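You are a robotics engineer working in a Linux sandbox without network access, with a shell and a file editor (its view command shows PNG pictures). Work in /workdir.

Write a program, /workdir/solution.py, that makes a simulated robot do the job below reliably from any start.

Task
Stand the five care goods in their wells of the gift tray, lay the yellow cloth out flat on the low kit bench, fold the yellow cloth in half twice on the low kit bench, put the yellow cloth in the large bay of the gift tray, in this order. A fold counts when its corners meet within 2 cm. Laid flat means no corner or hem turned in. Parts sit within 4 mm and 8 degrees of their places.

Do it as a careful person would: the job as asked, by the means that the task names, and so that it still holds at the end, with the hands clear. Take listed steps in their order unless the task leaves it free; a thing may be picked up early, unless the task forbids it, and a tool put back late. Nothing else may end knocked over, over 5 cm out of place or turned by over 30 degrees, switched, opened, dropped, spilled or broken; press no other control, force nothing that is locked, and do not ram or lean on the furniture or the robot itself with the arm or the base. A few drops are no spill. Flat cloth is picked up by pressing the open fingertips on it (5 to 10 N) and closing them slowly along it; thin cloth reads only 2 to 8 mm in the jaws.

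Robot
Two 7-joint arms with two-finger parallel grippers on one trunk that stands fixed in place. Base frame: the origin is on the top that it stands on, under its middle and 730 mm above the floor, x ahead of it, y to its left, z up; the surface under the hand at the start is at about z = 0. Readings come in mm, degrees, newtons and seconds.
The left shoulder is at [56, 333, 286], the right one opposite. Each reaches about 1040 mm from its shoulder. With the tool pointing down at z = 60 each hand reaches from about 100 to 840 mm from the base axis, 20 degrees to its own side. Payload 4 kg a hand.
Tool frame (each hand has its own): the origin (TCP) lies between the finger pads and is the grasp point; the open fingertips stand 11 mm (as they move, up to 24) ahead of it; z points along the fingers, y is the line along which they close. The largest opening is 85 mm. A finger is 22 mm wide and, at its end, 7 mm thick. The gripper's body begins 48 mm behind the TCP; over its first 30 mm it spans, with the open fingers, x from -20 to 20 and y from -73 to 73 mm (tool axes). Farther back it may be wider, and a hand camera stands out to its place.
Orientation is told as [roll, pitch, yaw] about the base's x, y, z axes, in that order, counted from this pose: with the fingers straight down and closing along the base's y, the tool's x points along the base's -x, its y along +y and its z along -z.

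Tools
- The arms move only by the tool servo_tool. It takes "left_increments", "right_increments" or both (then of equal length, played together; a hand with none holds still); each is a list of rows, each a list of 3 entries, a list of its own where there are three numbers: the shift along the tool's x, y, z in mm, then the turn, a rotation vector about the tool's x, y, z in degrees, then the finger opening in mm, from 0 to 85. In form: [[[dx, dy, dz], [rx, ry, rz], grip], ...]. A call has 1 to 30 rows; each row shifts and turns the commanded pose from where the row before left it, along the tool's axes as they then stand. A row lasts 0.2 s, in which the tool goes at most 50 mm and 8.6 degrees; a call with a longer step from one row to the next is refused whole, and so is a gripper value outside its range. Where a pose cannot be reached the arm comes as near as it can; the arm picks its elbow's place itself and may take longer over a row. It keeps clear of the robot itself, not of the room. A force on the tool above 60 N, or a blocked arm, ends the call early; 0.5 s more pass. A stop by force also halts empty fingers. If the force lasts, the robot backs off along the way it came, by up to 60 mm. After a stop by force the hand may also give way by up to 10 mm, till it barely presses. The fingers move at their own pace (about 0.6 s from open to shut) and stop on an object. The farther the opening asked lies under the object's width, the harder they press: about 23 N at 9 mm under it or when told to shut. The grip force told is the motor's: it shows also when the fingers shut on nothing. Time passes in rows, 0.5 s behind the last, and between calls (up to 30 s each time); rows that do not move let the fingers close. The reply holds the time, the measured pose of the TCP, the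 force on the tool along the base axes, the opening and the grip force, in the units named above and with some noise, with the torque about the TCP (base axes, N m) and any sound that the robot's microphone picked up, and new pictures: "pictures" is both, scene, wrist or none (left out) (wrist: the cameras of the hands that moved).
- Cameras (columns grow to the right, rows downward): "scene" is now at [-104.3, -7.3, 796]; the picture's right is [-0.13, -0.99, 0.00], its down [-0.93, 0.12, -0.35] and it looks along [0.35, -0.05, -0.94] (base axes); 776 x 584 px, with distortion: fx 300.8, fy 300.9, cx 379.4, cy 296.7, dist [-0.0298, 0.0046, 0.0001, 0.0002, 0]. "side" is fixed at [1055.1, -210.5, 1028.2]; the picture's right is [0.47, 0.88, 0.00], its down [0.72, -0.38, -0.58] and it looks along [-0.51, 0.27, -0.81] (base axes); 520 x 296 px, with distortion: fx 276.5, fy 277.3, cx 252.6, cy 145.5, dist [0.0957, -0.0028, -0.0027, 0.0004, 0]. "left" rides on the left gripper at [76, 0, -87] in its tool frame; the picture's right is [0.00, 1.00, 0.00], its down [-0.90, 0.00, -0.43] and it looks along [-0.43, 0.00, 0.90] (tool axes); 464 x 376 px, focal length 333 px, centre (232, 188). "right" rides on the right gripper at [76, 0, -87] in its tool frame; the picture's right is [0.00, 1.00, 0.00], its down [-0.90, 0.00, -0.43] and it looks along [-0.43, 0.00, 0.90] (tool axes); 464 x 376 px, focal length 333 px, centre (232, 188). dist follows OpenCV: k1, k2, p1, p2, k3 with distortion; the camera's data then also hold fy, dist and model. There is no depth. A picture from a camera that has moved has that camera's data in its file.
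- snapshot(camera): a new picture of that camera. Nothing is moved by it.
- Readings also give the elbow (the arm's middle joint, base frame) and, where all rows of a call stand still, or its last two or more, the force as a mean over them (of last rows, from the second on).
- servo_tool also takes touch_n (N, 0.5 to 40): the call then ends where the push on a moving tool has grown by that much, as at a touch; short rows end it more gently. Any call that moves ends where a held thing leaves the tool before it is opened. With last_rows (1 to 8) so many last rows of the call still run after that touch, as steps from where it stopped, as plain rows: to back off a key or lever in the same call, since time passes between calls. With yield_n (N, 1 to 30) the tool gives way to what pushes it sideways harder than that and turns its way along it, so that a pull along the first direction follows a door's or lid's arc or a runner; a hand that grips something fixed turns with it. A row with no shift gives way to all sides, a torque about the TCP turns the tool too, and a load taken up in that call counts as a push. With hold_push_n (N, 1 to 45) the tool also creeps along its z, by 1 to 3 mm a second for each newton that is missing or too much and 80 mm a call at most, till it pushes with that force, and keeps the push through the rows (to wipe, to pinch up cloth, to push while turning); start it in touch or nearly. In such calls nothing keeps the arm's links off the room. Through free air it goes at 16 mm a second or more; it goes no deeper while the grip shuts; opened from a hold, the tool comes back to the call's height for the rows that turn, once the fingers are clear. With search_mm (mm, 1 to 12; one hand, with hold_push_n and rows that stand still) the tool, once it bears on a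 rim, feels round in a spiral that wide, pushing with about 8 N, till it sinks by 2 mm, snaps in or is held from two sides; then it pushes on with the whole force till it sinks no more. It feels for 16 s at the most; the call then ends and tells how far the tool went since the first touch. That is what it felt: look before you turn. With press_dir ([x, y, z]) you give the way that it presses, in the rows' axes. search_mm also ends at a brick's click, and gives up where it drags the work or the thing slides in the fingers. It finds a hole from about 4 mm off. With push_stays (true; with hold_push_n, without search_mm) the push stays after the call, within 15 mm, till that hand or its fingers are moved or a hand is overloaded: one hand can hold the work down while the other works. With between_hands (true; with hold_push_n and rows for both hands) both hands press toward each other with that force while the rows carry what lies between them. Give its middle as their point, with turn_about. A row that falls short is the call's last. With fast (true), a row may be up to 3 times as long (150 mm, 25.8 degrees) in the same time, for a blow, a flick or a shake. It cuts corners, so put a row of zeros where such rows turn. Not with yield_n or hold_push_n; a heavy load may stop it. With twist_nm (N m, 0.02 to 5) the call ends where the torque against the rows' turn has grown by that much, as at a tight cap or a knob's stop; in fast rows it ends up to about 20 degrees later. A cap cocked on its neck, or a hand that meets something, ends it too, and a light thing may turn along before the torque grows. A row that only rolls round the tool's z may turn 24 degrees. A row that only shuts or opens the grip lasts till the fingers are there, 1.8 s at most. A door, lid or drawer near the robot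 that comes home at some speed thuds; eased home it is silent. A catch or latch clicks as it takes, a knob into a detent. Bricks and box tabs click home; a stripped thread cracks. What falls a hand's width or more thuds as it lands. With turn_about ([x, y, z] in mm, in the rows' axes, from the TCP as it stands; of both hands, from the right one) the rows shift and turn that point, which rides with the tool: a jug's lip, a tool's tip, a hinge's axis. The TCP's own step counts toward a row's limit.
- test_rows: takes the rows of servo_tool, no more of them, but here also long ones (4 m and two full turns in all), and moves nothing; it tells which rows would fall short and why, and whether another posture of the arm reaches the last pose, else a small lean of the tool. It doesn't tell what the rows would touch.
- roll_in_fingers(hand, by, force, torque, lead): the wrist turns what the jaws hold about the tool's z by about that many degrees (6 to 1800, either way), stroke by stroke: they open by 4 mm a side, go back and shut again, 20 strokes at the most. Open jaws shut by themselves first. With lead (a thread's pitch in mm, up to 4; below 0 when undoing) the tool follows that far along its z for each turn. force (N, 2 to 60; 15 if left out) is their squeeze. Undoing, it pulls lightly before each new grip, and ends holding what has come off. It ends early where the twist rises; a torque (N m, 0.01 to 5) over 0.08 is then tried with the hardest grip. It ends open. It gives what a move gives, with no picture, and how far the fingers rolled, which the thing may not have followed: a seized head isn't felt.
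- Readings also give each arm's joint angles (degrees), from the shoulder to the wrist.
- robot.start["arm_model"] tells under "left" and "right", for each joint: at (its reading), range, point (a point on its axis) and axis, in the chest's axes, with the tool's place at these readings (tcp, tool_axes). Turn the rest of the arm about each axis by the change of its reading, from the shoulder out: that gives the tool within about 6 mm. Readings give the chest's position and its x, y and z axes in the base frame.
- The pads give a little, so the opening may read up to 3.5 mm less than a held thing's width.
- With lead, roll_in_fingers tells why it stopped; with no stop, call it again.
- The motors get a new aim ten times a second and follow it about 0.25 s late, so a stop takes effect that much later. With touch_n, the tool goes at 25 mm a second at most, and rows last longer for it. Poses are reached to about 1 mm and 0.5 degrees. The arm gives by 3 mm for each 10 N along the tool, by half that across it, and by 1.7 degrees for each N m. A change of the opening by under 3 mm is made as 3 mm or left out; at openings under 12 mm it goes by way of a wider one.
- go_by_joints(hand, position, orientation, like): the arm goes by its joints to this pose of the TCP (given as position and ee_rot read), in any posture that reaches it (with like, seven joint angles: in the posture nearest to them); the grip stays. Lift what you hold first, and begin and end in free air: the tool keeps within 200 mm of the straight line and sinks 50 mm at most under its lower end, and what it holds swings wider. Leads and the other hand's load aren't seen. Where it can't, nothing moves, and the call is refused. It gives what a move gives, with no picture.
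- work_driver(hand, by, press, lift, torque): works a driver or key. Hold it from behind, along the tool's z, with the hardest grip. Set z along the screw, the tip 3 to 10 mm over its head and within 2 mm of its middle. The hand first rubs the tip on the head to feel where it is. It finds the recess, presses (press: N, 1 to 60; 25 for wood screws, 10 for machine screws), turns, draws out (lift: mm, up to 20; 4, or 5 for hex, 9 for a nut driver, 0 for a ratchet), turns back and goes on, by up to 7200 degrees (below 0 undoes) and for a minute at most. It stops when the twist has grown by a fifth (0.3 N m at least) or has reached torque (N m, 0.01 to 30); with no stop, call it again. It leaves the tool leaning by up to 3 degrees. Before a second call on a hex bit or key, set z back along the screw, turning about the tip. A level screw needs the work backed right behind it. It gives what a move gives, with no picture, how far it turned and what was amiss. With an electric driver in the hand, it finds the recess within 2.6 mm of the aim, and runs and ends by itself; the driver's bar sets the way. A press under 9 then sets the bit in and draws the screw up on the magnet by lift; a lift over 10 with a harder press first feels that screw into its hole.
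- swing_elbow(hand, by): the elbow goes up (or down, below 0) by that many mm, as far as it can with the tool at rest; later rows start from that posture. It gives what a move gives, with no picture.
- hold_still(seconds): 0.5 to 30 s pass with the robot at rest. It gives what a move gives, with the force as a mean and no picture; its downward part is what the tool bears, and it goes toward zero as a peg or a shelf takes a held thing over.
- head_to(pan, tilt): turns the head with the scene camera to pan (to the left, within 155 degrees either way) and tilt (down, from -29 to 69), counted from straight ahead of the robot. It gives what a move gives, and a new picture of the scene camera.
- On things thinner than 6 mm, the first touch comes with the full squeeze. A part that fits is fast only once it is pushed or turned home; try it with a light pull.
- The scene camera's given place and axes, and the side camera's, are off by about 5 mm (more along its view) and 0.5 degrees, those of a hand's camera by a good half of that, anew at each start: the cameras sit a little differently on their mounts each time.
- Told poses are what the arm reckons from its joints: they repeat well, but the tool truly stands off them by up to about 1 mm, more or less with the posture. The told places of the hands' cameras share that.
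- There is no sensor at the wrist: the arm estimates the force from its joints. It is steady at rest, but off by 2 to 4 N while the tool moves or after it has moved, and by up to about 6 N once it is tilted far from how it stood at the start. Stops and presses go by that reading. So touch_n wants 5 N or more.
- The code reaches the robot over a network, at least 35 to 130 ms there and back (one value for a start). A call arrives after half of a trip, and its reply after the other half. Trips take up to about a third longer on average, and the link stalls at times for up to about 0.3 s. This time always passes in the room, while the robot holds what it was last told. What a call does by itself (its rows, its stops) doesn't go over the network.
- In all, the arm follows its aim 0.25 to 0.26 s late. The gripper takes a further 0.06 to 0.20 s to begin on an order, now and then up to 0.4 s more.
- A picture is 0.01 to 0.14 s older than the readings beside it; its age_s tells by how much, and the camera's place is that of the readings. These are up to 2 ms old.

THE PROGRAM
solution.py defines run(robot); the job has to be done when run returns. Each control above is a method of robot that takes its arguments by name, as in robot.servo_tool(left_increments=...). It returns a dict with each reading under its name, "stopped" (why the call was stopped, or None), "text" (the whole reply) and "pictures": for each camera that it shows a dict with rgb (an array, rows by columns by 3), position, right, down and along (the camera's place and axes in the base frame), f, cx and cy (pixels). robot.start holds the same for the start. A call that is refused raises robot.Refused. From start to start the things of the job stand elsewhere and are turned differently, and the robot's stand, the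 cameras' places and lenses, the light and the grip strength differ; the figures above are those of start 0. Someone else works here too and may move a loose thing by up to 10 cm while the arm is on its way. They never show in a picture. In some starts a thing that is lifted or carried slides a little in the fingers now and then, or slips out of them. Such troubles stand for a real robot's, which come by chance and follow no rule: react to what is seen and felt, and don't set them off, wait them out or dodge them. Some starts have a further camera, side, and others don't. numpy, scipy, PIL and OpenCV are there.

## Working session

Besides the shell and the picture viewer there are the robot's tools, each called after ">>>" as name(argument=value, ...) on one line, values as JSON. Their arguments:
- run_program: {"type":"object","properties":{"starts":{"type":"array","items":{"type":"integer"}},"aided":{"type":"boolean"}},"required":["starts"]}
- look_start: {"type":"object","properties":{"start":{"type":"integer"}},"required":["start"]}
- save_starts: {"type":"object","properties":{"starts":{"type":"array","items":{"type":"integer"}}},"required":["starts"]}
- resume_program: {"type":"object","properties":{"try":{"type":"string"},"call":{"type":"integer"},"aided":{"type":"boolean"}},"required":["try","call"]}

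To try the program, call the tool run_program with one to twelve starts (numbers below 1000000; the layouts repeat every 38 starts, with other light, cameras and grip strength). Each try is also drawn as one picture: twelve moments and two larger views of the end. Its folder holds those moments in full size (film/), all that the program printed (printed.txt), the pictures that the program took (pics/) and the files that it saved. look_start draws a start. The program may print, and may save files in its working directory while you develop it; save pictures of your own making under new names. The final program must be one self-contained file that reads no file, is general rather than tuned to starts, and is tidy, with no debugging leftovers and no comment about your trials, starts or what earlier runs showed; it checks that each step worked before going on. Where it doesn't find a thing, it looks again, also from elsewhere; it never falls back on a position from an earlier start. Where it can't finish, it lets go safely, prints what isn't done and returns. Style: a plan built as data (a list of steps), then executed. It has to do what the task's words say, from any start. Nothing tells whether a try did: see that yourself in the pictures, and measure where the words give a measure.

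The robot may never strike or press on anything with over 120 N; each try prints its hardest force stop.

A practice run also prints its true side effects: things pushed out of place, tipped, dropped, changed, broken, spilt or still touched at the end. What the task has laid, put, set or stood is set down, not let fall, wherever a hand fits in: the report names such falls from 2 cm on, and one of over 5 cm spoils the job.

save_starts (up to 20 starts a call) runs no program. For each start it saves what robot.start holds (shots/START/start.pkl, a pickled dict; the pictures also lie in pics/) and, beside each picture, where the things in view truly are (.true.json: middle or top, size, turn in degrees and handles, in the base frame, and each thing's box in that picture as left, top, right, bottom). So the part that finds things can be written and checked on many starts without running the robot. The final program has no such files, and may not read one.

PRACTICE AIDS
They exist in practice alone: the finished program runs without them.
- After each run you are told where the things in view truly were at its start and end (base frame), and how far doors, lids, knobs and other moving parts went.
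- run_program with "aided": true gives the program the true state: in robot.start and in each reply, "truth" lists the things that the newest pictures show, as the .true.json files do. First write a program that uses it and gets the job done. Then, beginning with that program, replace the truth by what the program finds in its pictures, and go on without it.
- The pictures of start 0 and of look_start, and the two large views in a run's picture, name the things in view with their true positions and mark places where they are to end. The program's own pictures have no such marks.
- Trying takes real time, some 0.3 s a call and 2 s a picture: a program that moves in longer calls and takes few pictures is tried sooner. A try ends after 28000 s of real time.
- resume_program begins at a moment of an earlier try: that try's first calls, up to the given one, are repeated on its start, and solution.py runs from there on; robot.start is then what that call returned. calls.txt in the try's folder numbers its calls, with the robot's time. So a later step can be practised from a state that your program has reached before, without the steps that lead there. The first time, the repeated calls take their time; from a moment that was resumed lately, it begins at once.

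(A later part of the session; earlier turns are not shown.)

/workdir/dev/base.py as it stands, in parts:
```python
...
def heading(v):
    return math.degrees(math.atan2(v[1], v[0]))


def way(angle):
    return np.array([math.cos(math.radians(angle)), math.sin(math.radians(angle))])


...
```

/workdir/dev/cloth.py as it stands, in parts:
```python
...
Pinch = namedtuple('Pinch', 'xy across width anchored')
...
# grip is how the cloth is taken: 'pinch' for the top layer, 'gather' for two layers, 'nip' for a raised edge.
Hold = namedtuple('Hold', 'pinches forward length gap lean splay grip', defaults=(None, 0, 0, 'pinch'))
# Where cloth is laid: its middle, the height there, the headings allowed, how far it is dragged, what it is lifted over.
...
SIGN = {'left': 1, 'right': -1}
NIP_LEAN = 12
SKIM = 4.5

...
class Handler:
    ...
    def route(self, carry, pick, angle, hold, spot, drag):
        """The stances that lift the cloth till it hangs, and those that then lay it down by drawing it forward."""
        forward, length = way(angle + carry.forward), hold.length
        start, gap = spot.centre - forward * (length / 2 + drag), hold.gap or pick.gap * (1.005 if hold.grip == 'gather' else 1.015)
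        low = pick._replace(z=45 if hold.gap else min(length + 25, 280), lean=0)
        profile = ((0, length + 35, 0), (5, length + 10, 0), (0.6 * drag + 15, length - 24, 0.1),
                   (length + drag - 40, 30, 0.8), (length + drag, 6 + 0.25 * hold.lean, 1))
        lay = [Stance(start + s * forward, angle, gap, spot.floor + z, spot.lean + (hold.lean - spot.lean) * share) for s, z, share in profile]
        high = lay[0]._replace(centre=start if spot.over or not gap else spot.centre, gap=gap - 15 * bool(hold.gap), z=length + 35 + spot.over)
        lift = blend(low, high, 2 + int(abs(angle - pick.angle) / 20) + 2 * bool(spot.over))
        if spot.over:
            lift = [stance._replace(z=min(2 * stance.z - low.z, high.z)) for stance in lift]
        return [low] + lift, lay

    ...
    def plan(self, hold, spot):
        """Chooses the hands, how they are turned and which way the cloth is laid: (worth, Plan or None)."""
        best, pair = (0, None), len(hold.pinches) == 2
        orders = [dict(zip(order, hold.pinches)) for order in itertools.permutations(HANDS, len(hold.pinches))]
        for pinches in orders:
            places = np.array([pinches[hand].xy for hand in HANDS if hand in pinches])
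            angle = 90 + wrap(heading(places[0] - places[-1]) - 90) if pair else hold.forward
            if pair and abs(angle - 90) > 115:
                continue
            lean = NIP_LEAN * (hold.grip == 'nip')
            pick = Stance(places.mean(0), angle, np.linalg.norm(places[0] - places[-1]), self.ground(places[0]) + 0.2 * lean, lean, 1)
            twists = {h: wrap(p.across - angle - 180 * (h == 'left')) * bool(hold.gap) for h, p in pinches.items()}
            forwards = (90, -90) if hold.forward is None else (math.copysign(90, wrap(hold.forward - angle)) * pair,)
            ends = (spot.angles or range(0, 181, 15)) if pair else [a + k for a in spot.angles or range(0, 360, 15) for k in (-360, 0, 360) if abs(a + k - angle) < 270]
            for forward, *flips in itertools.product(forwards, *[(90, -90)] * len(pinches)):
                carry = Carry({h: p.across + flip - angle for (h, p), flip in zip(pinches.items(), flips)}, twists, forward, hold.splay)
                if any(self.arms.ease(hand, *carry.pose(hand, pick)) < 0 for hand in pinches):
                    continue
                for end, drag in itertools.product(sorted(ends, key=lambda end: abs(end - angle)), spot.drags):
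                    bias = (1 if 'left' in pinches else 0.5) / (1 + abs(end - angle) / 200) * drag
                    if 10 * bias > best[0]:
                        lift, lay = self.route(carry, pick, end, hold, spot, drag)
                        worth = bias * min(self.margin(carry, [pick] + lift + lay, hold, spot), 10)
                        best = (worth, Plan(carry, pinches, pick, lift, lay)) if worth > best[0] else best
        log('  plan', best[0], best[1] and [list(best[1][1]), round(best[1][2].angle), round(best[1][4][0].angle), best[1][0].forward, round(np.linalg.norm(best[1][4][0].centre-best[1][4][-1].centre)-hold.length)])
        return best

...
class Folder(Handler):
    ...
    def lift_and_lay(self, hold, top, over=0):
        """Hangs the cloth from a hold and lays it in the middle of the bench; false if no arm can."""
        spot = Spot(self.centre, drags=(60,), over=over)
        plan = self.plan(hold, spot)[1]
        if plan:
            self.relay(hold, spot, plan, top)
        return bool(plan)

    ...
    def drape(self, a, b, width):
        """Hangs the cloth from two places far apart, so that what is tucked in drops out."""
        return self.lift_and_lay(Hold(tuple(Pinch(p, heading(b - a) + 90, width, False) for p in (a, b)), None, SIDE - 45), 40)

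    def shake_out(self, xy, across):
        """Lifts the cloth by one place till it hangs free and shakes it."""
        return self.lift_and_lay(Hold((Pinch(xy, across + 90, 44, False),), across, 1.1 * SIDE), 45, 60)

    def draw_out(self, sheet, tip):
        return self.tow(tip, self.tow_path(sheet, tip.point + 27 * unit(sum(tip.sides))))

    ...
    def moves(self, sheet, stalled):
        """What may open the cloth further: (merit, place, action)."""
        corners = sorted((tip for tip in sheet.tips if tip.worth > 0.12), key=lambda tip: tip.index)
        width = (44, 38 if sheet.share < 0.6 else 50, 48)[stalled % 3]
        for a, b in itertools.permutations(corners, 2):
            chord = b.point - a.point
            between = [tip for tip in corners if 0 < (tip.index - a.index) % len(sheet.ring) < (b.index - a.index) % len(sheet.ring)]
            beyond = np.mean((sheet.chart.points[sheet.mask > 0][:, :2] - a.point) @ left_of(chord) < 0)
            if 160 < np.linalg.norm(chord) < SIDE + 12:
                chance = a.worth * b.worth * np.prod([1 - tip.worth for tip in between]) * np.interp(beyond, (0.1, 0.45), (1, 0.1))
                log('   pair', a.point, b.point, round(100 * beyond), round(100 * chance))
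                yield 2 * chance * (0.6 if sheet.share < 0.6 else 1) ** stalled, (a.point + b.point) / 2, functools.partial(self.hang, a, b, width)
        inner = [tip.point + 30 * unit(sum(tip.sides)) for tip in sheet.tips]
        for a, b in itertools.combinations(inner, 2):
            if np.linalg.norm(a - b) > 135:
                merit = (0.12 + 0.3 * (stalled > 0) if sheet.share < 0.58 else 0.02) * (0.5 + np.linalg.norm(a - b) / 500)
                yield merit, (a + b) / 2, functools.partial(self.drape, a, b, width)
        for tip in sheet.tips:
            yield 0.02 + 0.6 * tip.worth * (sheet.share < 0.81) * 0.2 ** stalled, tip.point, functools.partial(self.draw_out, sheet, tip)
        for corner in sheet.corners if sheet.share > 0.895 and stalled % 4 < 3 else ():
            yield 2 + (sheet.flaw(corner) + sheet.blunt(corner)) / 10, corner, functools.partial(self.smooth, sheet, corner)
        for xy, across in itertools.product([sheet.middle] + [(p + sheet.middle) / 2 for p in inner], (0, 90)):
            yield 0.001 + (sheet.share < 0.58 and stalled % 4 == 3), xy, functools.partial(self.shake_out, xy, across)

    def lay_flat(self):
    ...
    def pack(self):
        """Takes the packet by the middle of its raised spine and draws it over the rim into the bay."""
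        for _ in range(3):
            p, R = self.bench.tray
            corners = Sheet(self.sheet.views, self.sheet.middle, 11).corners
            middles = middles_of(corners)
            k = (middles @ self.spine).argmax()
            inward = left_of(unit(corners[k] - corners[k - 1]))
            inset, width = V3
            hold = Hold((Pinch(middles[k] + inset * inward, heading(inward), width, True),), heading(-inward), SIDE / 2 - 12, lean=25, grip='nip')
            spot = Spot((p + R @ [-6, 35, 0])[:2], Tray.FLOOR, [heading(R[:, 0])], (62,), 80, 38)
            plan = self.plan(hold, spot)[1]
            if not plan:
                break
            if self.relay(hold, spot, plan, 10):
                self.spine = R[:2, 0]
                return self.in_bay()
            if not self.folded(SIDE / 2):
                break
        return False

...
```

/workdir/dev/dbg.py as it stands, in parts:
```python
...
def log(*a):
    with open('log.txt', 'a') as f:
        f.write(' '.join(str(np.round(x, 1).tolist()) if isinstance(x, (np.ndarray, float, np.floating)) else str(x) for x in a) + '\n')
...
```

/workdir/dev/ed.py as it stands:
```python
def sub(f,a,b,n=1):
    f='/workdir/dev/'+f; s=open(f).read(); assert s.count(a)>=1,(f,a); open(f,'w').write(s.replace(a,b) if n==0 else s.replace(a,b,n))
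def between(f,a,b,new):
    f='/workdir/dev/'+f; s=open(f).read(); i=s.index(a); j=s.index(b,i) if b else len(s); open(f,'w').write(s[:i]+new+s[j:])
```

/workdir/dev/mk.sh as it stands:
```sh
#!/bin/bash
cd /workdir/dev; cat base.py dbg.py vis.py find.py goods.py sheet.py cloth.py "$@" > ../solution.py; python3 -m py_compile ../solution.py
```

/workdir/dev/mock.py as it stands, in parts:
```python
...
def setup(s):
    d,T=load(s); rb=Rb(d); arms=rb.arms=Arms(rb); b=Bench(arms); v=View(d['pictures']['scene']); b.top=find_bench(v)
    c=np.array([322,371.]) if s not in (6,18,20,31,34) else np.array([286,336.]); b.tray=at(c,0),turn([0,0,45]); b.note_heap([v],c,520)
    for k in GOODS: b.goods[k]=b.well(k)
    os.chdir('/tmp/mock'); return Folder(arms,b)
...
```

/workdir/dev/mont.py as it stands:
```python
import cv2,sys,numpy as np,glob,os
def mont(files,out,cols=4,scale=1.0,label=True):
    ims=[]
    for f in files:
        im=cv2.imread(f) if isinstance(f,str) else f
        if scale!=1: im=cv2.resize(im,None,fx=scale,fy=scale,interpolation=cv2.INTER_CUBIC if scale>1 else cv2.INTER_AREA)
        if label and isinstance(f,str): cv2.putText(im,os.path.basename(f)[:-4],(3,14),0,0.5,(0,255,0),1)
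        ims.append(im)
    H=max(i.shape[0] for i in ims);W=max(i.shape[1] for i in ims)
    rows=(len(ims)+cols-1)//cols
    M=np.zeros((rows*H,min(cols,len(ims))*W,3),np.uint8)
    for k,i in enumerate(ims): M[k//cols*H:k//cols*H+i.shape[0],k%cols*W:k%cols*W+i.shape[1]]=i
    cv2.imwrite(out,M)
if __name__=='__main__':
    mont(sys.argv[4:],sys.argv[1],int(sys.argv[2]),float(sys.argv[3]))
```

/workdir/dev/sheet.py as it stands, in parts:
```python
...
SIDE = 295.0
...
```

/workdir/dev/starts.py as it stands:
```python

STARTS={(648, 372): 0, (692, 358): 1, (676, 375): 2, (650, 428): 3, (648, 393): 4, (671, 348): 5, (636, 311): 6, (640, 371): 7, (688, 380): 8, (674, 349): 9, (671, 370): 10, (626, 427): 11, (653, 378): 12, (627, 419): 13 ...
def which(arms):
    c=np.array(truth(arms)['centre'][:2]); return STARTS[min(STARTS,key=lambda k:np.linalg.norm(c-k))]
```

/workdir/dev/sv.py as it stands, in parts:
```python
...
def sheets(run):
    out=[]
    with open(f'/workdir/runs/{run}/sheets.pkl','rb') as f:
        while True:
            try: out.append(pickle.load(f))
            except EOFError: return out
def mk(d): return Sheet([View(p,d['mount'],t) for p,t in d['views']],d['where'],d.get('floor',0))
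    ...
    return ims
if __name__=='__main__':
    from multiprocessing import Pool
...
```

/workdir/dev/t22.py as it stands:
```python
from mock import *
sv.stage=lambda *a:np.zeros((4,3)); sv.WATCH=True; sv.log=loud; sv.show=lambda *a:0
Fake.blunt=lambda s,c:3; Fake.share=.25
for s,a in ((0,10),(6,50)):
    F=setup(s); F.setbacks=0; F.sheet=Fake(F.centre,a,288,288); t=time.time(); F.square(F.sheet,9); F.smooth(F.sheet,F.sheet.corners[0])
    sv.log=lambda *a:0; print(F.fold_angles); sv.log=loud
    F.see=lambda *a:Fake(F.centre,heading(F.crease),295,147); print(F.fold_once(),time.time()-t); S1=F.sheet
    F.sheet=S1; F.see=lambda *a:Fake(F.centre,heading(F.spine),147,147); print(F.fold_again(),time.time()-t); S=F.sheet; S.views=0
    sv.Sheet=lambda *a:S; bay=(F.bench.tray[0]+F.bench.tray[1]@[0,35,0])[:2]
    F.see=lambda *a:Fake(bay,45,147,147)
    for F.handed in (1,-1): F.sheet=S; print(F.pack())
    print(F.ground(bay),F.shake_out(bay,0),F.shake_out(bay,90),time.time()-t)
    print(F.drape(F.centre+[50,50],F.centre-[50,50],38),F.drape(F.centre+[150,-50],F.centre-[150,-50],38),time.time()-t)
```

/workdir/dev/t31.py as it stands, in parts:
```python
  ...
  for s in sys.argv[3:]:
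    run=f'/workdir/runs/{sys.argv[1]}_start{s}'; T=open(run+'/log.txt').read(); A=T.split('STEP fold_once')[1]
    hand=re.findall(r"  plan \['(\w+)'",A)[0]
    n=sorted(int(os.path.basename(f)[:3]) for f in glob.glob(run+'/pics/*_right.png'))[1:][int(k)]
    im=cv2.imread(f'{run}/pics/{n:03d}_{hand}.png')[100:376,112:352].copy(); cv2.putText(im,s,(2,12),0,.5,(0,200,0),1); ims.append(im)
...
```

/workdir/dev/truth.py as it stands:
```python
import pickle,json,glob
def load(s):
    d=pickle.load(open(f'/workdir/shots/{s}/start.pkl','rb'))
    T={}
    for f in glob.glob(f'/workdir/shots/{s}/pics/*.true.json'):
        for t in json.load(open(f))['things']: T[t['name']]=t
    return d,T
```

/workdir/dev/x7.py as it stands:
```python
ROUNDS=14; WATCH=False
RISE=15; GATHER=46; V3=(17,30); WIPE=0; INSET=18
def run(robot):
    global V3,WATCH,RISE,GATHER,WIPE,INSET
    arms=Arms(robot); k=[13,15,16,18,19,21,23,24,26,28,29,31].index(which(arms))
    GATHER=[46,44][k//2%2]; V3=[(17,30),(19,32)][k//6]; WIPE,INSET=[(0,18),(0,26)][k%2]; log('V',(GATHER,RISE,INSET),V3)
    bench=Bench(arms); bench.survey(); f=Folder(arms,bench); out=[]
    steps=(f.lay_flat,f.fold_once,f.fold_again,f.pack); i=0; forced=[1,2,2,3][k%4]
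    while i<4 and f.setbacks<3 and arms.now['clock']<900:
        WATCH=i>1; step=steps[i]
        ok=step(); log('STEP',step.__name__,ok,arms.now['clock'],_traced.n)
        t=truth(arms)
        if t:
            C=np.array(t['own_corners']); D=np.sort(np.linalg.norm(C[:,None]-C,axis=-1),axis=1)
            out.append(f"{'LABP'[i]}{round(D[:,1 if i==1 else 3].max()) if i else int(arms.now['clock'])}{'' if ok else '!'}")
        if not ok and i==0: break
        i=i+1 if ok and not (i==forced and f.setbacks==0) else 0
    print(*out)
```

```bash
cd /workdir/dev; cat > /tmp/e3.py <<'E'
import sys; sys.path.insert(0,'/workdir/dev')
from ed import *
f='cloth.py'
sub(f,"lean splay grip', defaults=(None, 0, 0, 'pinch'))","lean splay grip tilt', defaults=(None, 0, 0, 'pinch', 0))")
sub(f,"NIP_LEAN = 12\n","")
sub(f,"""            lean = NIP_LEAN * (hold.grip == 'nip')
""","")
sub(f,"+ 0.2 * lean, lean, 1)","+ 0.2 * hold.tilt, hold.tilt, 1)")
sub(f,"grip='nip')","grip='nip', tilt=12)")
sub(f,"""        return self.lift_and_lay(Hold(tuple(Pinch(p, heading(b - a) + 90, width, False) for p in (a, b)), None, SIDE - 45), 40)
""","""        pinches = tuple(Pinch(p, heading(b - a) + 90, width, False) for p in (a, b))
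        return self.lift_and_lay(Hold(pinches, None, SIDE - 45, splay=np.interp(np.linalg.norm(a - b), (140, 240), (12, 0))), 40)
""")
between(f,"    def shake_out(self","    def draw_out",'''    def shake_out(self, xy):
        """Lifts the cloth by one place till it hangs free and shakes it."""
        away = xy - self.arms.shoulder['left'][:2]
        hold = Hold((Pinch(xy, heading(away) + 90, 44, False),), heading(away), 1.1 * SIDE, tilt=np.interp(np.linalg.norm(away), (150, 310), (25, 0)))
        return self.lift_and_lay(hold, 45, 60)

''')
sub(f,"""        for xy, across in itertools.product([sheet.middle] + [(p + sheet.middle) / 2 for p in inner], (0, 90)):
""","""        for xy in [sheet.middle] + [(p + sheet.middle) / 2 for p in inner]:
""")
sub(f,"self.shake_out, xy, across)","self.shake_out, xy)")
sub(f,"min(length + 25, 280), lean=0)","min(length + 25, 280), lean=pick.lean * (hold.grip != 'nip'))")
sub('t22.py',"F.shake_out(bay,0),F.shake_out(bay,90)","F.shake_out(bay),F.shake_out(np.array([650,380.])),F.shake_out(F.centre)")
sub('t22.py',"print(F.drape(F.centre+[50,50],F.centre-[50,50],38),F.drape(F.centre+[150,-50],F.centre-[150,-50],38),time.time()-t)","sv.log=lambda *a:0; print([[int(F.drape(F.centre+g/2*way(a),F.centre-g/2*way(a),38)) for a in range(0,180,15)] for g in (145,200,340)],time.time()-t); sv.log=loud")
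E
python3 /tmp/e3.py; ./mk.sh xs.py starts.py x7.py; python3 t22.py 2>&1 | cut -c1-150 | grep -v "HOLD\|misfit\|plan wipe\|plan \["
```

```text
  lack 9.9
[0, 15, 75, 90, 165, 180]
  plan 1131.7 [['left', 'right'], 10, 75, -90, 150]
  plan 1332.9 [['left', 'right'], 100, 75, -90, 150]
True 12.496737480163574
  plan 911.3 [['left', 'right'], 165, 180, 90, 150]
True 13.32816457748413
  plan 370.1 [['left'], -90, 45, 0.0, 62]
True
  plan 506.1 [['left'], 0, 45, 0.0, 62]
True
  plan 394.0 [['left'], 15, -90, 0.0, 60]
  plan 586.7 [['left'], 5, 0, 0.0, 60]
  plan 548.3 [['left'], -49, -30, 0.0, 60]
8.0 True True True 13.72100305557251
[[1, 1, 0, 0, 0, 1, 1, 1, 1, 1, 1, 1], [1, 1, 1, 1, 1, 1, 1, 1, 1, 1, 1, 1], [1, 1, 1, 0, 1, 1, 1, 1, 1, 1, 1, 1]] 25.172683477401733
  lack 9.9
[0, 15, 165, 180]
  plan 543.0 [['left', 'right'], 50, 165, -90, 100]
  plan 1140.3 [['left', 'right'], 140, 165, -90, 150]
True 13.678956031799316
  plan 930.2 [['right', 'left'], 75, 90, -90, 100]
True 14.558090448379517
  plan 343.5 [['left'], 0, 45, 0.0, 62]
True
  plan 343.5 [['left'], 0, 45, 0.0, 62]
True
  plan 333.8 [['left'], 7, -105, 0.0, 60]
  plan 587.3 [['left'], 4, 0, 0.0, 60]
  plan 567.3 [['left'], -48, -60, 0.0, 60]
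8.0 True True True 15.00516390800476
[[1, 1, 0, 0, 0, 1, 1, 1, 1, 1, 1, 1], [1, 1, 1, 1, 1, 1, 1, 1, 1, 1, 1, 1], [1, 1, 1, 1, 1, 1, 1, 1, 1, 1, 1, 1]] 27.1685791015625
```

```bash
cd /workdir/dev; cat > t37.py <<'E'
from mock import *
sv.stage=lambda *a:np.zeros((4,3)); sv.show=lambda *a:0
sv.log=lambda *a: a[0].startswith('  try') and print(a[1],a[2],end='; ')
sv.ROUNDS=5
for run,i in (('028_start0',4),('028_start0',5),('028_start0',6),('023_start35',3),('023_start35',8),('023_start35',19),('023_start2',0)):
    F=setup(0); sh=mk(sheets(run)[i]); F.see=lambda *a:sh; F.sheet=sh if '028' in run else None
    t=time.time(); print(run,i,round(sh.share,2),end=': '); print(F.lay_flat(),round(time.time()-t))
E
python3 t37.py
```

```text
028_start0 4 0.49: hang 111; hang 68; shake_out 141; drape 63; drape 61; False 2
028_start0 5 0.25: drape 34; drape 14; shake_out 143; drape 4; drape 4; drape 4; drape 3; False 1
028_start0 6 0.25: drape 34; drape 33; drape 14; drape 11; shake_out 143; drape 4; drape 4; False 2
023_start35 3 0.96: smooth 456; smooth 271; smooth 323; hang 262; smooth 622; False 1
023_start35 8 0.33: draw_out 28; drape 47; drape 45; shake_out 144; drape 19; False 3
023_start35 19 0.38: draw_out 37; drape 39; drape 50; drape 39; shake_out 141; drape 39; False 2
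023_start2 0 0.26: draw_out 12; drape 35; drape 34; drape 33; drape 33; drape 33; drape 32; draw_out 4; drape 47; drape 47; drape 45; drape 44; drape 41; drape 35; draw_out 3; draw_out 2; shake_out 146; drape 47; drape 36; drape 13; drape 13; drape 11; drape 11; draw_out 3; False 2
```

>>> run_program(starts=[13,15,16,18,19,21,23,24,26,28,29,31], aided=true)

```text
start 13: the program ran to its end; ended at 916 s after 295 calls; force stops 0; side effects: none; picture: runs/029_start13/film.png
truly, at the start (base frame, mm): tin of table wax middle [407.0, 510.0, 22.0], turned 123.0 degrees; small oil bottle middle [538.0, 550.0, 51.0], turned -36.0 degrees; turned wax dauber middle [389.0, 597.0, 36.0], turned 117.0 degrees; blue filler stick middle [340.0, 588.0, 33.0], turned 43.0 degrees; red rubbing block middle [396.0, 724.0, 13.0], turned 129.0 degrees; yellow cloth middle [627.0, 419.0, 17.0], its own corners [[662.0, 506.0, 1.0], [566.0, 439.0, 1.0], [577.0, 324.0, 1.0], [741.0, 454.0, 4.0]], 31% lying open; low kit bench top [304.0, 92.0, 0.0], turned -135.0 degrees; large bay of the gift tray top [297.0, 396.0, 6.0], turned -135.0 degrees; care goods board middle [428.0, 574.0, 10.0], turned -134.0 degrees; gift tray middle [322.0, 371.0, 13.0], turned -135.0 degrees
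truly, at the end (base frame, mm): tin of table wax middle [407.0, 510.0, 22.0], turned 123.0 degrees; small oil bottle middle [538.0, 550.0, 51.0], turned -36.0 degrees; turned wax dauber middle [389.0, 597.0, 36.0], turned 117.0 degrees; blue filler stick middle [340.0, 588.0, 33.0], turned 43.0 degrees; red rubbing block middle [396.0, 724.0, 13.0], turned 129.0 degrees; yellow cloth middle [403.0, -43.0, 2.0], its own corners [[524.0, -147.0, 1.0], [240.0, -71.0, 1.0], [245.0, -72.0, 8.0], [530.0, -149.0, 1.0]], 51% lying open; low kit bench top [304.0, 92.0, 0.0], turned -135.0 degrees; large bay of the gift tray top [297.0, 396.0, 6.0], turned -135.0 degrees; rough oak board middle [42.0, -651.0, 61.0], turned 45.0 degrees
L204 A9 L361 A8 B12! L867 A9

start 15: the program ran to its end; ended at 1072 s after 373 calls; force stops 0; side effects: none; picture: runs/029_start15/film.png
truly, at the start (base frame, mm): tin of table wax middle [450.0, 503.0, 22.0], turned -156.0 degrees; small oil bottle middle [507.0, 532.0, 51.0], turned -77.0 degrees; turned wax dauber middle [394.0, 655.0, 36.0], turned -141.0 degrees; blue filler stick middle [432.0, 622.0, 33.0], turned 32.0 degrees; red rubbing block middle [432.0, 722.0, 15.0], turned 96.0 degrees; yellow cloth middle [614.0, 405.0, 19.0], its own corners [[649.0, 495.0, 1.0], [559.0, 439.0, 1.0], [562.0, 308.0, 1.0], [724.0, 398.0, 1.0]], 32% lying open; low kit bench top [304.0, 92.0, 0.0], turned -135.0 degrees; large bay of the gift tray top [297.0, 396.0, 6.0], turned -135.0 degrees; care goods board middle [467.0, 581.0, 10.0], turned -156.0 degrees; gift tray middle [322.0, 371.0, 13.0], turned -135.0 degrees
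truly, at the end (base frame, mm): tin of table wax middle [450.0, 503.0, 22.0], turned -156.0 degrees; small oil bottle middle [507.0, 532.0, 51.0], turned -77.0 degrees; turned wax dauber middle [394.0, 655.0, 36.0], turned -141.0 degrees; blue filler stick middle [432.0, 622.0, 33.0], turned 32.0 degrees; red rubbing block middle [432.0, 722.0, 15.0], turned 96.0 degrees; yellow cloth middle [376.0, -52.0, 2.0], its own corners [[380.0, -242.0, 1.0], [182.0, -56.0, 1.0], [383.0, 137.0, 1.0], [585.0, -54.0, 3.0]], 87% lying open; low kit bench top [304.0, 92.0, 0.0], turned -135.0 degrees; large bay of the gift tray top [297.0, 396.0, 6.0], turned -135.0 degrees; gift tray middle [322.0, 371.0, 13.0], turned -135.0 degrees
L189 A7 B256! L374 A7 B258! L1072!

start 16: the program ran to its end; ended at 904 s after 316 calls; force stops 0; side effects: none; picture: runs/029_start16/film.png
truly, at the start (base frame, mm): tin of table wax middle [493.0, 487.0, 20.0], turned 97.0 degrees; small oil bottle middle [370.0, 486.0, 38.0], turned -67.0 degrees; turned wax dauber middle [399.0, 634.0, 36.0], turned 71.0 degrees; blue filler stick middle [492.0, 634.0, 33.0], turned 172.0 degrees; red rubbing block middle [313.0, 651.0, 13.0], turned 125.0 degrees; yellow cloth middle [676.0, 390.0, 20.0], its own corners [[757.0, 440.0, 1.0], [645.0, 414.0, 1.0], [575.0, 341.0, 1.0], [765.0, 333.0, 4.0]], 28% lying open; low kit bench top [304.0, 92.0, 0.0], turned -135.0 degrees; large bay of the gift tray top [297.0, 396.0, 6.0], turned -135.0 degrees; care goods board middle [435.0, 583.0, 10.0], turned -135.0 degrees
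truly, at the end (base frame, mm): tin of table wax middle [493.0, 487.0, 20.0], turned 97.0 degrees; small oil bottle middle [370.0, 486.0, 38.0], turned -67.0 degrees; turned wax dauber middle [399.0, 634.0, 36.0], turned 71.0 degrees; blue filler stick middle [492.0, 634.0, 33.0], turned 172.0 degrees; red rubbing block middle [313.0, 651.0, 13.0], turned 125.0 degrees; yellow cloth middle [397.0, -51.0, 2.0], its own corners [[289.0, -177.0, 2.0], [291.0, -175.0, 1.0], [372.0, 109.0, 1.0], [371.0, 107.0, 10.0]], 52% lying open; low kit bench top [304.0, 92.0, 0.0], turned -135.0 degrees; large bay of the gift tray top [297.0, 396.0, 6.0], turned -135.0 degrees; rough oak board middle [42.0, -651.0, 61.0], turned 45.0 degrees
L183 A7 B262! L735 A10! L862 A9

start 18: the program ran to its end; ended at 1115 s after 360 calls; force stops 0; side effects: none; picture: runs/029_start18/film.png
truly, at the start (base frame, mm): tin of table wax middle [356.0, 506.0, 22.0], turned -70.0 degrees; small oil bottle middle [468.0, 477.0, 51.0], turned -133.0 degrees; turned wax dauber middle [399.0, 696.0, 27.0], turned 34.0 degrees; blue filler stick middle [303.0, 555.0, 33.0], turned 111.0 degrees; red rubbing block middle [472.0, 636.0, 13.0], turned 28.0 degrees; yellow cloth middle [571.0, 375.0, 17.0], its own corners [[619.0, 469.0, 3.0], [521.0, 399.0, 1.0], [512.0, 270.0, 1.0], [685.0, 384.0, 5.0]], 32% lying open; low kit bench top [269.0, 57.0, 0.0], turned -135.0 degrees; large bay of the gift tray top [262.0, 361.0, 6.0], turned -135.0 degrees; care goods board middle [400.0, 548.0, 10.0], turned -135.0 degrees; gift tray middle [286.0, 336.0, 13.0], turned -135.0 degrees
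truly, at the end (base frame, mm): tin of table wax middle [356.0, 506.0, 22.0], turned -70.0 degrees; small oil bottle middle [468.0, 477.0, 51.0], turned -133.0 degrees; turned wax dauber middle [399.0, 696.0, 27.0], turned 34.0 degrees; blue filler stick middle [303.0, 555.0, 33.0], turned 111.0 degrees; red rubbing block middle [472.0, 636.0, 13.0], turned 28.0 degrees; yellow cloth middle [464.0, -67.0, 10.0], its own corners [[506.0, -90.0, 6.0], [410.0, 37.0, 1.0], [560.0, -140.0, 1.0], [590.0, -59.0, 4.0]], 32% lying open; low kit bench top [269.0, 57.0, 0.0], turned -135.0 degrees; large bay of the gift tray top [262.0, 361.0, 6.0], turned -135.0 degrees; rough oak board middle [7.0, -686.0, 61.0], turned 45.0 degrees; oak pressure bar middle [389.0, -233.0, -205.0], turned -135.0 degrees; banding parts board middle [325.0, -170.0, -214.0], turned -135.0 degrees
L157 A5 B11 P11 L1114!

start 19: the program ran to its end; ended at 868 s after 280 calls; force stops 0; side effects: none; picture: runs/029_start19/film.png
truly, at the start (base frame, mm): tin of table wax middle [435.0, 489.0, 22.0], turned -121.0 degrees; small oil bottle middle [530.0, 549.0, 51.0], turned -157.0 degrees; turned wax dauber middle [455.0, 612.0, 36.0], turned 141.0 degrees; blue filler stick middle [547.0, 607.0, 24.0], turned 144.0 degrees; red rubbing block middle [388.0, 688.0, 23.0], turned -118.0 degrees; yellow cloth middle [615.0, 465.0, 16.0], its own corners [[682.0, 535.0, 1.0], [569.0, 503.0, 1.0], [531.0, 407.0, 10.0], [742.0, 441.0, 3.0]], 33% lying open; low kit bench top [304.0, 92.0, 0.0], turned -135.0 degrees; large bay of the gift tray top [297.0, 396.0, 6.0], turned -135.0 degrees; care goods board middle [435.0, 583.0, 10.0], turned -135.0 degrees; gift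 tray middle [322.0, 371.0, 13.0], turned -135.0 degrees
truly, at the end (base frame, mm): tin of table wax middle [435.0, 489.0, 22.0], turned -121.0 degrees; small oil bottle middle [530.0, 549.0, 51.0], turned -157.0 degrees; turned wax dauber middle [455.0, 612.0, 36.0], turned 141.0 degrees; blue filler stick middle [547.0, 607.0, 24.0], turned 144.0 degrees; red rubbing block middle [388.0, 688.0, 23.0], turned -118.0 degrees; yellow cloth middle [489.0, 3.0, 13.0], its own corners [[427.0, 72.0, 1.0], [462.0, 57.0, 1.0], [580.0, -137.0, 12.0], [448.0, -19.0, 11.0]], 27% lying open; low kit bench top [304.0, 92.0, 0.0], turned -135.0 degrees; large bay of the gift tray top [297.0, 396.0, 6.0], turned -135.0 degrees
L151 A7 L868!

start 21: the program ran to its end; ended at 954 s after 288 calls; force stops 0; side effects: none; picture: runs/029_start21/film.png
truly, at the start (base frame, mm): tin of table wax middle [507.0, 641.0, 22.0], turned 86.0 degrees; small oil bottle middle [571.0, 512.0, 17.0], turned 45.0 degrees; turned wax dauber middle [375.0, 633.0, 36.0], turned -3.0 degrees; blue filler stick middle [317.0, 565.0, 24.0], turned 107.0 degrees; red rubbing block middle [432.0, 687.0, 24.0], turned -125.0 degrees; yellow cloth middle [663.0, 376.0, 17.0], its own corners [[725.0, 435.0, 1.0], [621.0, 420.0, 1.0], [577.0, 309.0, 16.0], [774.0, 363.0, 6.0]], 32% lying open; low kit bench top [304.0, 92.0, 0.0], turned -135.0 degrees; large bay of the gift tray top [297.0, 396.0, 6.0], turned -135.0 degrees; care goods board middle [435.0, 608.0, 10.0], turned -137.0 degrees; gift tray middle [322.0, 371.0, 13.0], turned -135.0 degrees
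truly, at the end (base frame, mm): tin of table wax middle [507.0, 641.0, 22.0], turned 86.0 degrees; small oil bottle middle [571.0, 512.0, 17.0], turned 45.0 degrees; turned wax dauber middle [375.0, 633.0, 36.0], turned -3.0 degrees; blue filler stick middle [317.0, 565.0, 24.0], turned 107.0 degrees; red rubbing block middle [432.0, 687.0, 24.0], turned -125.0 degrees; yellow cloth middle [395.0, -42.0, 2.0], its own corners [[541.0, 105.0, 3.0], [543.0, -190.0, 1.0], [248.0, -190.0, 1.0], [246.0, 106.0, 1.0]], 99% lying open; low kit bench top [304.0, 92.0, 0.0], turned -135.0 degrees; large bay of the gift tray top [297.0, 396.0, 6.0], turned -135.0 degrees; rough oak board middle [42.0, -651.0, 61.0], turned 45.0 degrees
L161 A8 B15 L954

start 23: the program ran to its end; ended at 993 s after 322 calls; force stops 0; side effects: none; picture: runs/029_start23/film.png
truly, at the start (base frame, mm): tin of table wax middle [472.0, 463.0, 21.0], turned -52.0 degrees; small oil bottle middle [562.0, 551.0, 51.0], turned 70.0 degrees; turned wax dauber middle [294.0, 598.0, 27.0], turned 95.0 degrees; blue filler stick middle [406.0, 538.0, 33.0], turned -26.0 degrees; red rubbing block middle [440.0, 659.0, 24.0], turned 146.0 degrees; yellow cloth middle [673.0, 385.0, 18.0], its own corners [[739.0, 424.0, 1.0], [639.0, 424.0, 1.0], [571.0, 330.0, 1.0], [753.0, 322.0, 4.0]], 30% lying open; low kit bench top [304.0, 92.0, 0.0], turned -135.0 degrees; large bay of the gift tray top [297.0, 396.0, 6.0], turned -135.0 degrees; care goods board middle [458.0, 591.0, 10.0], turned -139.0 degrees; gift tray middle [322.0, 371.0, 13.0], turned -135.0 degrees
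truly, at the end (base frame, mm): tin of table wax middle [472.0, 463.0, 21.0], turned -52.0 degrees; small oil bottle middle [562.0, 551.0, 51.0], turned 70.0 degrees; turned wax dauber middle [294.0, 598.0, 27.0], turned 95.0 degrees; blue filler stick middle [406.0, 538.0, 33.0], turned -26.0 degrees; red rubbing block middle [440.0, 659.0, 24.0], turned 146.0 degrees; yellow cloth middle [378.0, -18.0, 4.0], its own corners [[585.0, 8.0, 2.0], [401.0, -213.0, 16.0], [179.0, -32.0, 5.0], [332.0, 127.0, 1.0]], 88% lying open; low kit bench top [304.0, 92.0, 0.0], turned -135.0 degrees; large bay of the gift tray top [297.0, 396.0, 6.0], turned -135.0 degrees; gift tray middle [322.0, 371.0, 13.0], turned -135.0 degrees
L181 A6 B11 L992!

start 24: the program ran to its end; ended at 752 s after 232 calls; force stops 0; side effects: none; picture: runs/029_start24/film.png
truly, at the start (base frame, mm): tin of table wax middle [398.0, 649.0, 22.0], turned 69.0 degrees; small oil bottle middle [421.0, 482.0, 51.0], turned -3.0 degrees; turned wax dauber middle [414.0, 566.0, 36.0], turned -175.0 degrees; blue filler stick middle [482.0, 592.0, 33.0], turned -171.0 degrees; red rubbing block middle [498.0, 635.0, 24.0], turned -131.0 degrees; yellow cloth middle [656.0, 394.0, 15.0], its own corners [[699.0, 459.0, 1.0], [602.0, 414.0, 1.0], [599.0, 297.0, 3.0], [750.0, 394.0, 2.0]], 31% lying open; low kit bench top [304.0, 92.0, 0.0], turned -135.0 degrees; large bay of the gift tray top [297.0, 396.0, 6.0], turned -135.0 degrees; care goods board middle [448.0, 574.0, 10.0], turned -137.0 degrees; gift tray middle [322.0, 371.0, 13.0], turned -135.0 degrees
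truly, at the end (base frame, mm): tin of table wax middle [398.0, 649.0, 22.0], turned 69.0 degrees; small oil bottle middle [421.0, 482.0, 51.0], turned -3.0 degrees; turned wax dauber middle [414.0, 566.0, 36.0], turned -175.0 degrees; blue filler stick middle [482.0, 592.0, 33.0], turned -171.0 degrees; red rubbing block middle [498.0, 635.0, 24.0], turned -131.0 degrees; yellow cloth middle [476.0, -51.0, 10.0], its own corners [[393.0, -193.0, 3.0], [591.0, -99.0, 6.0], [605.0, 19.0, 1.0], [412.0, 8.0, 14.0]], 46% lying open; low kit bench top [304.0, 92.0, 0.0], turned -135.0 degrees; large bay of the gift tray top [297.0, 396.0, 6.0], turned -135.0 degrees; care goods board middle [448.0, 574.0, 10.0], turned -137.0 degrees; gift tray middle [322.0, 371.0, 13.0], turned -135.0 degrees
L752!

start 26: the program ran to its end; ended at 1208 s after 390 calls; force stops 0; side effects: none; picture: runs/029_start26/film.png
truly, at the start (base frame, mm): tin of table wax middle [463.0, 513.0, 22.0], turned -135.0 degrees; small oil bottle middle [399.0, 556.0, 51.0], turned 22.0 degrees; turned wax dauber middle [477.0, 673.0, 36.0], turned 29.0 degrees; blue filler stick middle [296.0, 577.0, 24.0], turned 54.0 degrees; red rubbing block middle [537.0, 544.0, 24.0], turned -120.0 degrees; yellow cloth middle [642.0, 397.0, 17.0], its own corners [[722.0, 429.0, 4.0], [611.0, 434.0, 1.0], [541.0, 346.0, 1.0], [732.0, 347.0, 2.0]], 31% lying open; low kit bench top [304.0, 92.0, 0.0], turned -135.0 degrees; large bay of the gift tray top [297.0, 396.0, 6.0], turned -135.0 degrees; care goods board middle [451.0, 592.0, 10.0], turned -135.0 degrees; gift tray middle [322.0, 371.0, 13.0], turned -135.0 degrees
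truly, at the end (base frame, mm): tin of table wax middle [463.0, 513.0, 22.0], turned -135.0 degrees; small oil bottle middle [399.0, 556.0, 51.0], turned 22.0 degrees; turned wax dauber middle [477.0, 673.0, 36.0], turned 29.0 degrees; blue filler stick middle [296.0, 577.0, 24.0], turned 54.0 degrees; red rubbing block middle [537.0, 544.0, 24.0], turned -120.0 degrees; yellow cloth middle [492.0, 25.0, 14.0], its own corners [[420.0, 166.0, 8.0], [521.0, -40.0, 19.0], [593.0, 16.0, 1.0], [423.0, -68.0, 1.0]], 29% lying open; low kit bench top [304.0, 92.0, 0.0], turned -135.0 degrees; large bay of the gift tray top [297.0, 396.0, 6.0], turned -135.0 degrees; gift tray middle [322.0, 371.0, 13.0], turned -135.0 degrees
L156 A12 L307 A7 B294! L1208!

start 28: the program ran to its end; ended at 898 s after 303 calls; force stops 0; side effects: none; picture: runs/029_start28/film.png
truly, at the start (base frame, mm): tin of table wax middle [414.0, 491.0, 22.0], turned -126.0 degrees; small oil bottle middle [568.0, 660.0, 17.0], turned -47.0 degrees; turned wax dauber middle [335.0, 617.0, 36.0], turned 37.0 degrees; blue filler stick middle [468.0, 576.0, 33.0], turned 7.0 degrees; red rubbing block middle [453.0, 670.0, 24.0], turned 170.0 degrees; yellow cloth middle [587.0, 429.0, 16.0], its own corners [[659.0, 483.0, 2.0], [541.0, 481.0, 1.0], [499.0, 391.0, 1.0], [708.0, 408.0, 4.0]], 32% lying open; low kit bench top [304.0, 92.0, 0.0], turned -135.0 degrees; large bay of the gift tray top [297.0, 396.0, 6.0], turned -135.0 degrees; gift tray middle [322.0, 371.0, 13.0], turned -135.0 degrees; care goods board middle [435.0, 583.0, 10.0], turned -135.0 degrees
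truly, at the end (base frame, mm): tin of table wax middle [414.0, 491.0, 22.0], turned -126.0 degrees; small oil bottle middle [568.0, 660.0, 17.0], turned -47.0 degrees; turned wax dauber middle [335.0, 617.0, 36.0], turned 37.0 degrees; blue filler stick middle [468.0, 576.0, 33.0], turned 7.0 degrees; red rubbing block middle [453.0, 670.0, 24.0], turned 170.0 degrees; yellow cloth middle [543.0, 149.0, 2.0], its own corners [[724.0, 50.0, 1.0], [602.0, 285.0, 4.0], [370.0, 216.0, 1.0], [447.0, -36.0, 1.0]], 95% lying open; low kit bench top [304.0, 92.0, 0.0], turned -135.0 degrees; large bay of the gift tray top [297.0, 396.0, 6.0], turned -135.0 degrees; gift tray middle [322.0, 371.0, 13.0], turned -135.0 degrees; rough oak board middle [42.0, -651.0, 61.0], turned 45.0 degrees; care goods board middle [435.0, 583.0, 10.0], turned -135.0 degrees
L194 A4 B274! L897!

start 29: the program ran to its end; ended at 783 s after 284 calls; force stops 0; side effects: none; picture: runs/029_start29/film.png
truly, at the start (base frame, mm): tin of table wax middle [534.0, 530.0, 22.0], turned -178.0 degrees; small oil bottle middle [382.0, 586.0, 51.0], turned -41.0 degrees; turned wax dauber middle [434.0, 658.0, 36.0], turned 23.0 degrees; blue filler stick middle [514.0, 651.0, 24.0], turned 110.0 degrees; red rubbing block middle [399.0, 511.0, 24.0], turned -62.0 degrees; yellow cloth middle [633.0, 369.0, 16.0], its own corners [[708.0, 441.0, 2.0], [591.0, 420.0, 2.0], [558.0, 277.0, 28.0], [748.0, 352.0, 3.0]], 32% lying open; low kit bench top [304.0, 92.0, 0.0], turned -135.0 degrees; large bay of the gift tray top [297.0, 396.0, 6.0], turned -135.0 degrees; care goods board middle [439.0, 556.0, 10.0], turned -131.0 degrees; gift tray middle [322.0, 371.0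, 13.0], turned -135.0 degrees
truly, at the end (base frame, mm): tin of table wax middle [534.0, 530.0, 22.0], turned -178.0 degrees; small oil bottle middle [382.0, 586.0, 51.0], turned -41.0 degrees; turned wax dauber middle [434.0, 658.0, 36.0], turned 23.0 degrees; blue filler stick middle [514.0, 651.0, 24.0], turned 110.0 degrees; red rubbing block middle [399.0, 511.0, 24.0], turned -62.0 degrees; yellow cloth middle [331.0, -52.0, 1.0], its own corners [[389.0, -250.0, 1.0], [190.0, -93.0, 1.0], [277.0, 149.0, 1.0], [528.0, 9.0, 1.0]], 98% lying open; low kit bench top [304.0, 92.0, 0.0], turned -135.0 degrees; large bay of the gift tray top [297.0, 396.0, 6.0], turned -135.0 degrees; rough oak board middle [42.0, -651.0, 61.0], turned 45.0 degrees; plant table parts board middle [136.0, 69.0, -214.0], turned -135.0 degrees; banding parts board middle [361.0, -134.0, -214.0], turned -135.0 degrees; maple banding strip middle [134.0, -361.0, -201.0], turned -45.0 degrees; oak pressure bar middle [424.0, -198.0, -205.0], turned -135.0 degrees
L149 A5 B11 L783!

start 31: the program ran to its end; ended at 1368 s after 459 calls; force stops 0; side effects: none; picture: runs/029_start31/film.png
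truly, at the start (base frame, mm): tin of table wax middle [454.0, 462.0, 22.0], turned -129.0 degrees; small oil bottle middle [514.0, 579.0, 51.0], turned -65.0 degrees; turned wax dauber middle [399.0, 526.0, 36.0], turned -176.0 degrees; blue filler stick middle [389.0, 691.0, 24.0], turned -140.0 degrees; red rubbing block middle [355.0, 624.0, 21.0], turned -85.0 degrees; yellow cloth middle [642.0, 335.0, 18.0], its own corners [[720.0, 365.0, 7.0], [613.0, 392.0, 1.0], [532.0, 247.0, 1.0], [721.0, 298.0, 5.0]], 33% lying open; low kit bench top [269.0, 57.0, 0.0], turned -135.0 degrees; large bay of the gift tray top [262.0, 361.0, 6.0], turned -135.0 degrees; care goods board middle [434.0, 540.0, 10.0], turned -129.0 degrees; gift tray middle [286.0, 336.0, 13.0], turned -135.0 degrees
truly, at the end (base frame, mm): tin of table wax middle [454.0, 462.0, 22.0], turned -129.0 degrees; small oil bottle middle [514.0, 579.0, 51.0], turned -65.0 degrees; turned wax dauber middle [399.0, 526.0, 36.0], turned -176.0 degrees; blue filler stick middle [389.0, 691.0, 24.0], turned -140.0 degrees; red rubbing block middle [355.0, 624.0, 21.0], turned -85.0 degrees; yellow cloth middle [438.0, -23.0, 4.0], its own corners [[385.0, 165.0, 3.0], [273.0, -74.0, 12.0], [478.0, -206.0, 1.0], [628.0, 26.0, 4.0]], 85% lying open; low kit bench top [269.0, 57.0, 0.0], turned -135.0 degrees; large bay of the gift tray top [262.0, 361.0, 6.0], turned -135.0 degrees; gift tray middle [286.0, 336.0, 13.0], turned -135.0 degrees; care goods board middle [434.0, 540.0, 10.0], turned -129.0 degrees
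L370 A15! L557 A9 B18! L1368!
```

```bash
cd /workdir; cat > dev/t38.py <<'E'
# one line per lay_flat call: share and move of each round
import sys,re,glob
for run in [r for n in sys.argv[1:] for r in sorted(glob.glob(f'/workdir/runs/{n}_start*'))]:
    out=run.split('/')[-1][1:].replace('_start','.')+': '; n=-1; last=''
    for l in open(run+'/log.txt'):
        if l.startswith('  SEE'): n+=1
        if l.startswith('SHEET'): out+=last+f' {l.split()[1]}'; last=''
        if l.startswith('  try'): last={'hang':'H','drape':'D','draw_out':'T','smooth':'w','shake_out':'S'}.get(l.split()[1],l.split()[1])
        if l.startswith('  lack'): last='q'
        if 'MISSED' in l: last+='x'
        if l.startswith('STEP') and 'retry' not in l and len(l.split())>3: out+=last+f" |{l.split()[1][5:7]}{'' if l.split()[2]=='True' else '!'}#{n}|"; last=''
    print(out)
E
python3 dev/t38.py 029; python3 dev/t32.py 029 2>&1 | cut -c1-190
```

```text
29.13:  28T 71H 79H 93q 97q |la#4| 49 |on#5| 48H 96q 98q |la#8| 49 |on#9| 25 |ag!#10| 25D 24D 28T 29Dx 29D 67H 93q 93q 95q |la#20| 49 |on#21|
29.15:  28T 60H 93q 95q 97q |la#4| 49 |on#5|x 43 |ag!#6| 43H 96q |la#8| 49 |on#9|x 42 |ag!#10| 42H 45H 45H 45D 63T 56H 92q 88H 93q 95w 95w 94H 87H 91q |la!#26|
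29.16:  25T 41H 93q 95q 96q |la#4| 49 |on#5|x 41 |ag!#6| 41H 41H 74H 93q 91q 95w 95w 96w 96H 92w 97w 97q |la#22| 48 |on!#23| 47H 97q 98q |la#26| 49 |on#27|
29.18:  28T 78H 96q 98q |la#3| 49 |on#4| 25 |ag#5| 25 24 |#7| 25D 33T 33D 28D 22S 29D 30D 29D 26S 20Dx 21D 13D 15S 29T |la!#25|
29.19:  29T 76H 95q 97q |la#3| 49 |on#4| 49H 47H 46S 17T 19T 20T 21S 35D 43T 43Dx 44D 42S 31D 45H |la!#22|
29.21:  29T 75H 96q 98q |la#3| 49 |on#4| 25 |ag#5| 25D 25D 19S 21D 25T 27T 26D 21D 28T 28D 69H 94q 97q |la#22|
29.23:  27T 41H 92q 95q 96q |la#4| 49 |on#5| 25 |ag#6| 24D 31T 33T 30D 35T 30Dx 31Dx 31S 20D 17D 20D 33T 29H 65H |la!#23|
29.24:  28T 37H 37D 36D 47T 37D 39D 49H 49D 38D 38S 20D 31D 45T |la!#15|
29.26:  27T 40H 94q 98q |la#3| 49 |on#4| 49H 97w 97q |la#7| 49 |on#8|x 48 |ag!#9| 48H 49H 47Sx 47D 46D 28D 33S 25D 38D 27Dx 26S 16D 20D 21D |la!#28|
29.28:  28T 82H 92w 95q 97q |la#5| 49 |on#6|x 42 |ag!#7| 42H 47H 44D 32D 63H 91w 92w 91w 91H 93q 90q 93w 93w 93w |la!#28|
29.29:  28T 83H 96q 97q |la#3| 49 |on#4| 24 |ag#5| 24D 66H 88H 96w 96w 96w 96H 93w 96w 96w 96w 96H 94w 95w |la!#27|
29.31:  29T 37T 57H 87H 87H 88H 93q 93q 95q |la#8| 48 |on!#9| 48H 93q 92q 96q |la#13| 48 |on#14| 25 |ag!#15| 25D 27T 28D 25D 22S 29T 25Dx 26D 31H 84H 84H 80H 74H 77H |la!#32|
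29.13 46,15,18 cone top 11 low 3 w46.4|part top 15 low 13 w20.0|shut top 13 low 13 w5.6|z40 top -2 low -5 w3.2|up w3.2|laid w3.2 = 12
29.13 46,15,18 cone top 5 low 3 w46.4|part top 25 low 26 w20.0|shut top 30 low 27 w5.6|z40 top 68 low 64 w3.2|up w3.2|laid w3.2 = 12
29.15 46,15,26 cone top 4 low 4 w46.4|part top 26 low 25 w21.6|shut top 35 low 27 w1.9|z40 top 67 low 54 w1.9 = 256
29.15 46,15,26 cone top 6 low 6 w45.9|part top 29 low 25 w21.3|shut top 30 low 25 w1.9|z40 top 56 low 49 w1.9 = 258
29.16 44,15,18 cone top 7 low 6 w44.8|part top 29 low 27 w20.3|shut top 63 low 37 w1.9|z40 top 88 low 59 w1.9 = 262
29.18 44,15,26 cone top 4 low 2 w44.0|part top 27 low 24 w22.4|shut top 28 low 26 w3.6|z40 top 61 low 58 w3.6|up w3.6|laid w3.6 = 11
29.19 46,15,18  = 367
29.21 46,15,26 cone top 5 low 4 w46.4|part top 29 low 27 w18.8|shut top 29 low 26 w4.0|z40 top 59 low 55 w4.0|up w4.0|laid w4.0 = 15
29.23 44,15,18 cone top 4 low 4 w44.5|part top 28 low 24 w20.4|shut top 31 low 28 w2.8|z40 top 62 low 58 w2.8|up w2.8|laid w2.8 = 11
29.26 46,15,18 cone top 4 low 7 w46.4|part top 4 low 11 w18.0|shut top 4 low 12 w2.0|z40 top 3 low 11 w2.0 = 294
29.26 46,15,18 cone top 4 low 3 w46.4|part top 22 low 30 w18.0|shut top 20 low 28 w2.0|z40 top 41 low 49 w2.0 = 294
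29.28 46,15,26 cone top 4 low 2 w46.4|part top 24 low 23 w22.4|shut top 44 low 29 w1.9|z40 top 72 low 53 w1.9 = 274
29.29 44,15,18 cone top 4 low 3 w44.1|part top 23 low 22 w23.2|shut top 25 low 25 w3.0|z40 top 59 low 58 w3.0|up w3.0|laid w3.0 = 11
29.31 44,15,26 cone top 5 low 4 w44.7|part top 28 low 26 w19.2|shut top 44 low 36 w3.6|z40 top 72 low 63 w3.6|up w3.6|laid w3.6 = 18
```

```bash
cd /workdir/dev; export OMP_NUM_THREADS=1; cat > t33.py <<'E'
# t33.py RUN stages starts : loose-hand pictures at the fold-2 stages (s or s.n for the n-th attempt)
from sv import *
import glob,re
def shots(run):
    T=open(run+'/log.txt').read(); R=[r for r in sorted(glob.glob(run+'/pics/*_right.png')) if not r.endswith('000_right.png')]
    out=[]; k=0; hand=None
    for l in T.split('\n'):
        m=re.match(r"  plan \['(\w+)'(, )?",l)
        if m: hand,two=m.groups()
        if l.startswith('>') and two:
            if l.split()[1]=='cone': out.append([])
            if out: out[-1].append(R[k].replace('right',hand))
            k+=1
    return out
if __name__=='__main__':
  rows=[]
  for a in sys.argv[3:]:
    s,_,n=a.partition('.'); P=shots(f'/workdir/runs/{sys.argv[1]}_start{s}')[int(n or 0)]
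    for k in sys.argv[2]:
        im=cv2.imread(P[int(k)])[190:330,152:312]
        im=cv2.resize(im,None,fx=1.6,fy=1.6,interpolation=cv2.INTER_CUBIC); cv2.putText(im,f'{a}.{k}',(2,14),0,.5,(0,0,255),1); rows.append(im)
  n=len(sys.argv[2]); rows=[rows[i*n+j] for j in range(n) for i in range(len(rows)//n)]
  mont(rows,'a.png',len(sys.argv[3:]))
E
python3 t33.py 029 0123 15 15.1 16 26 28 31 13
```

```text
(no output)
```

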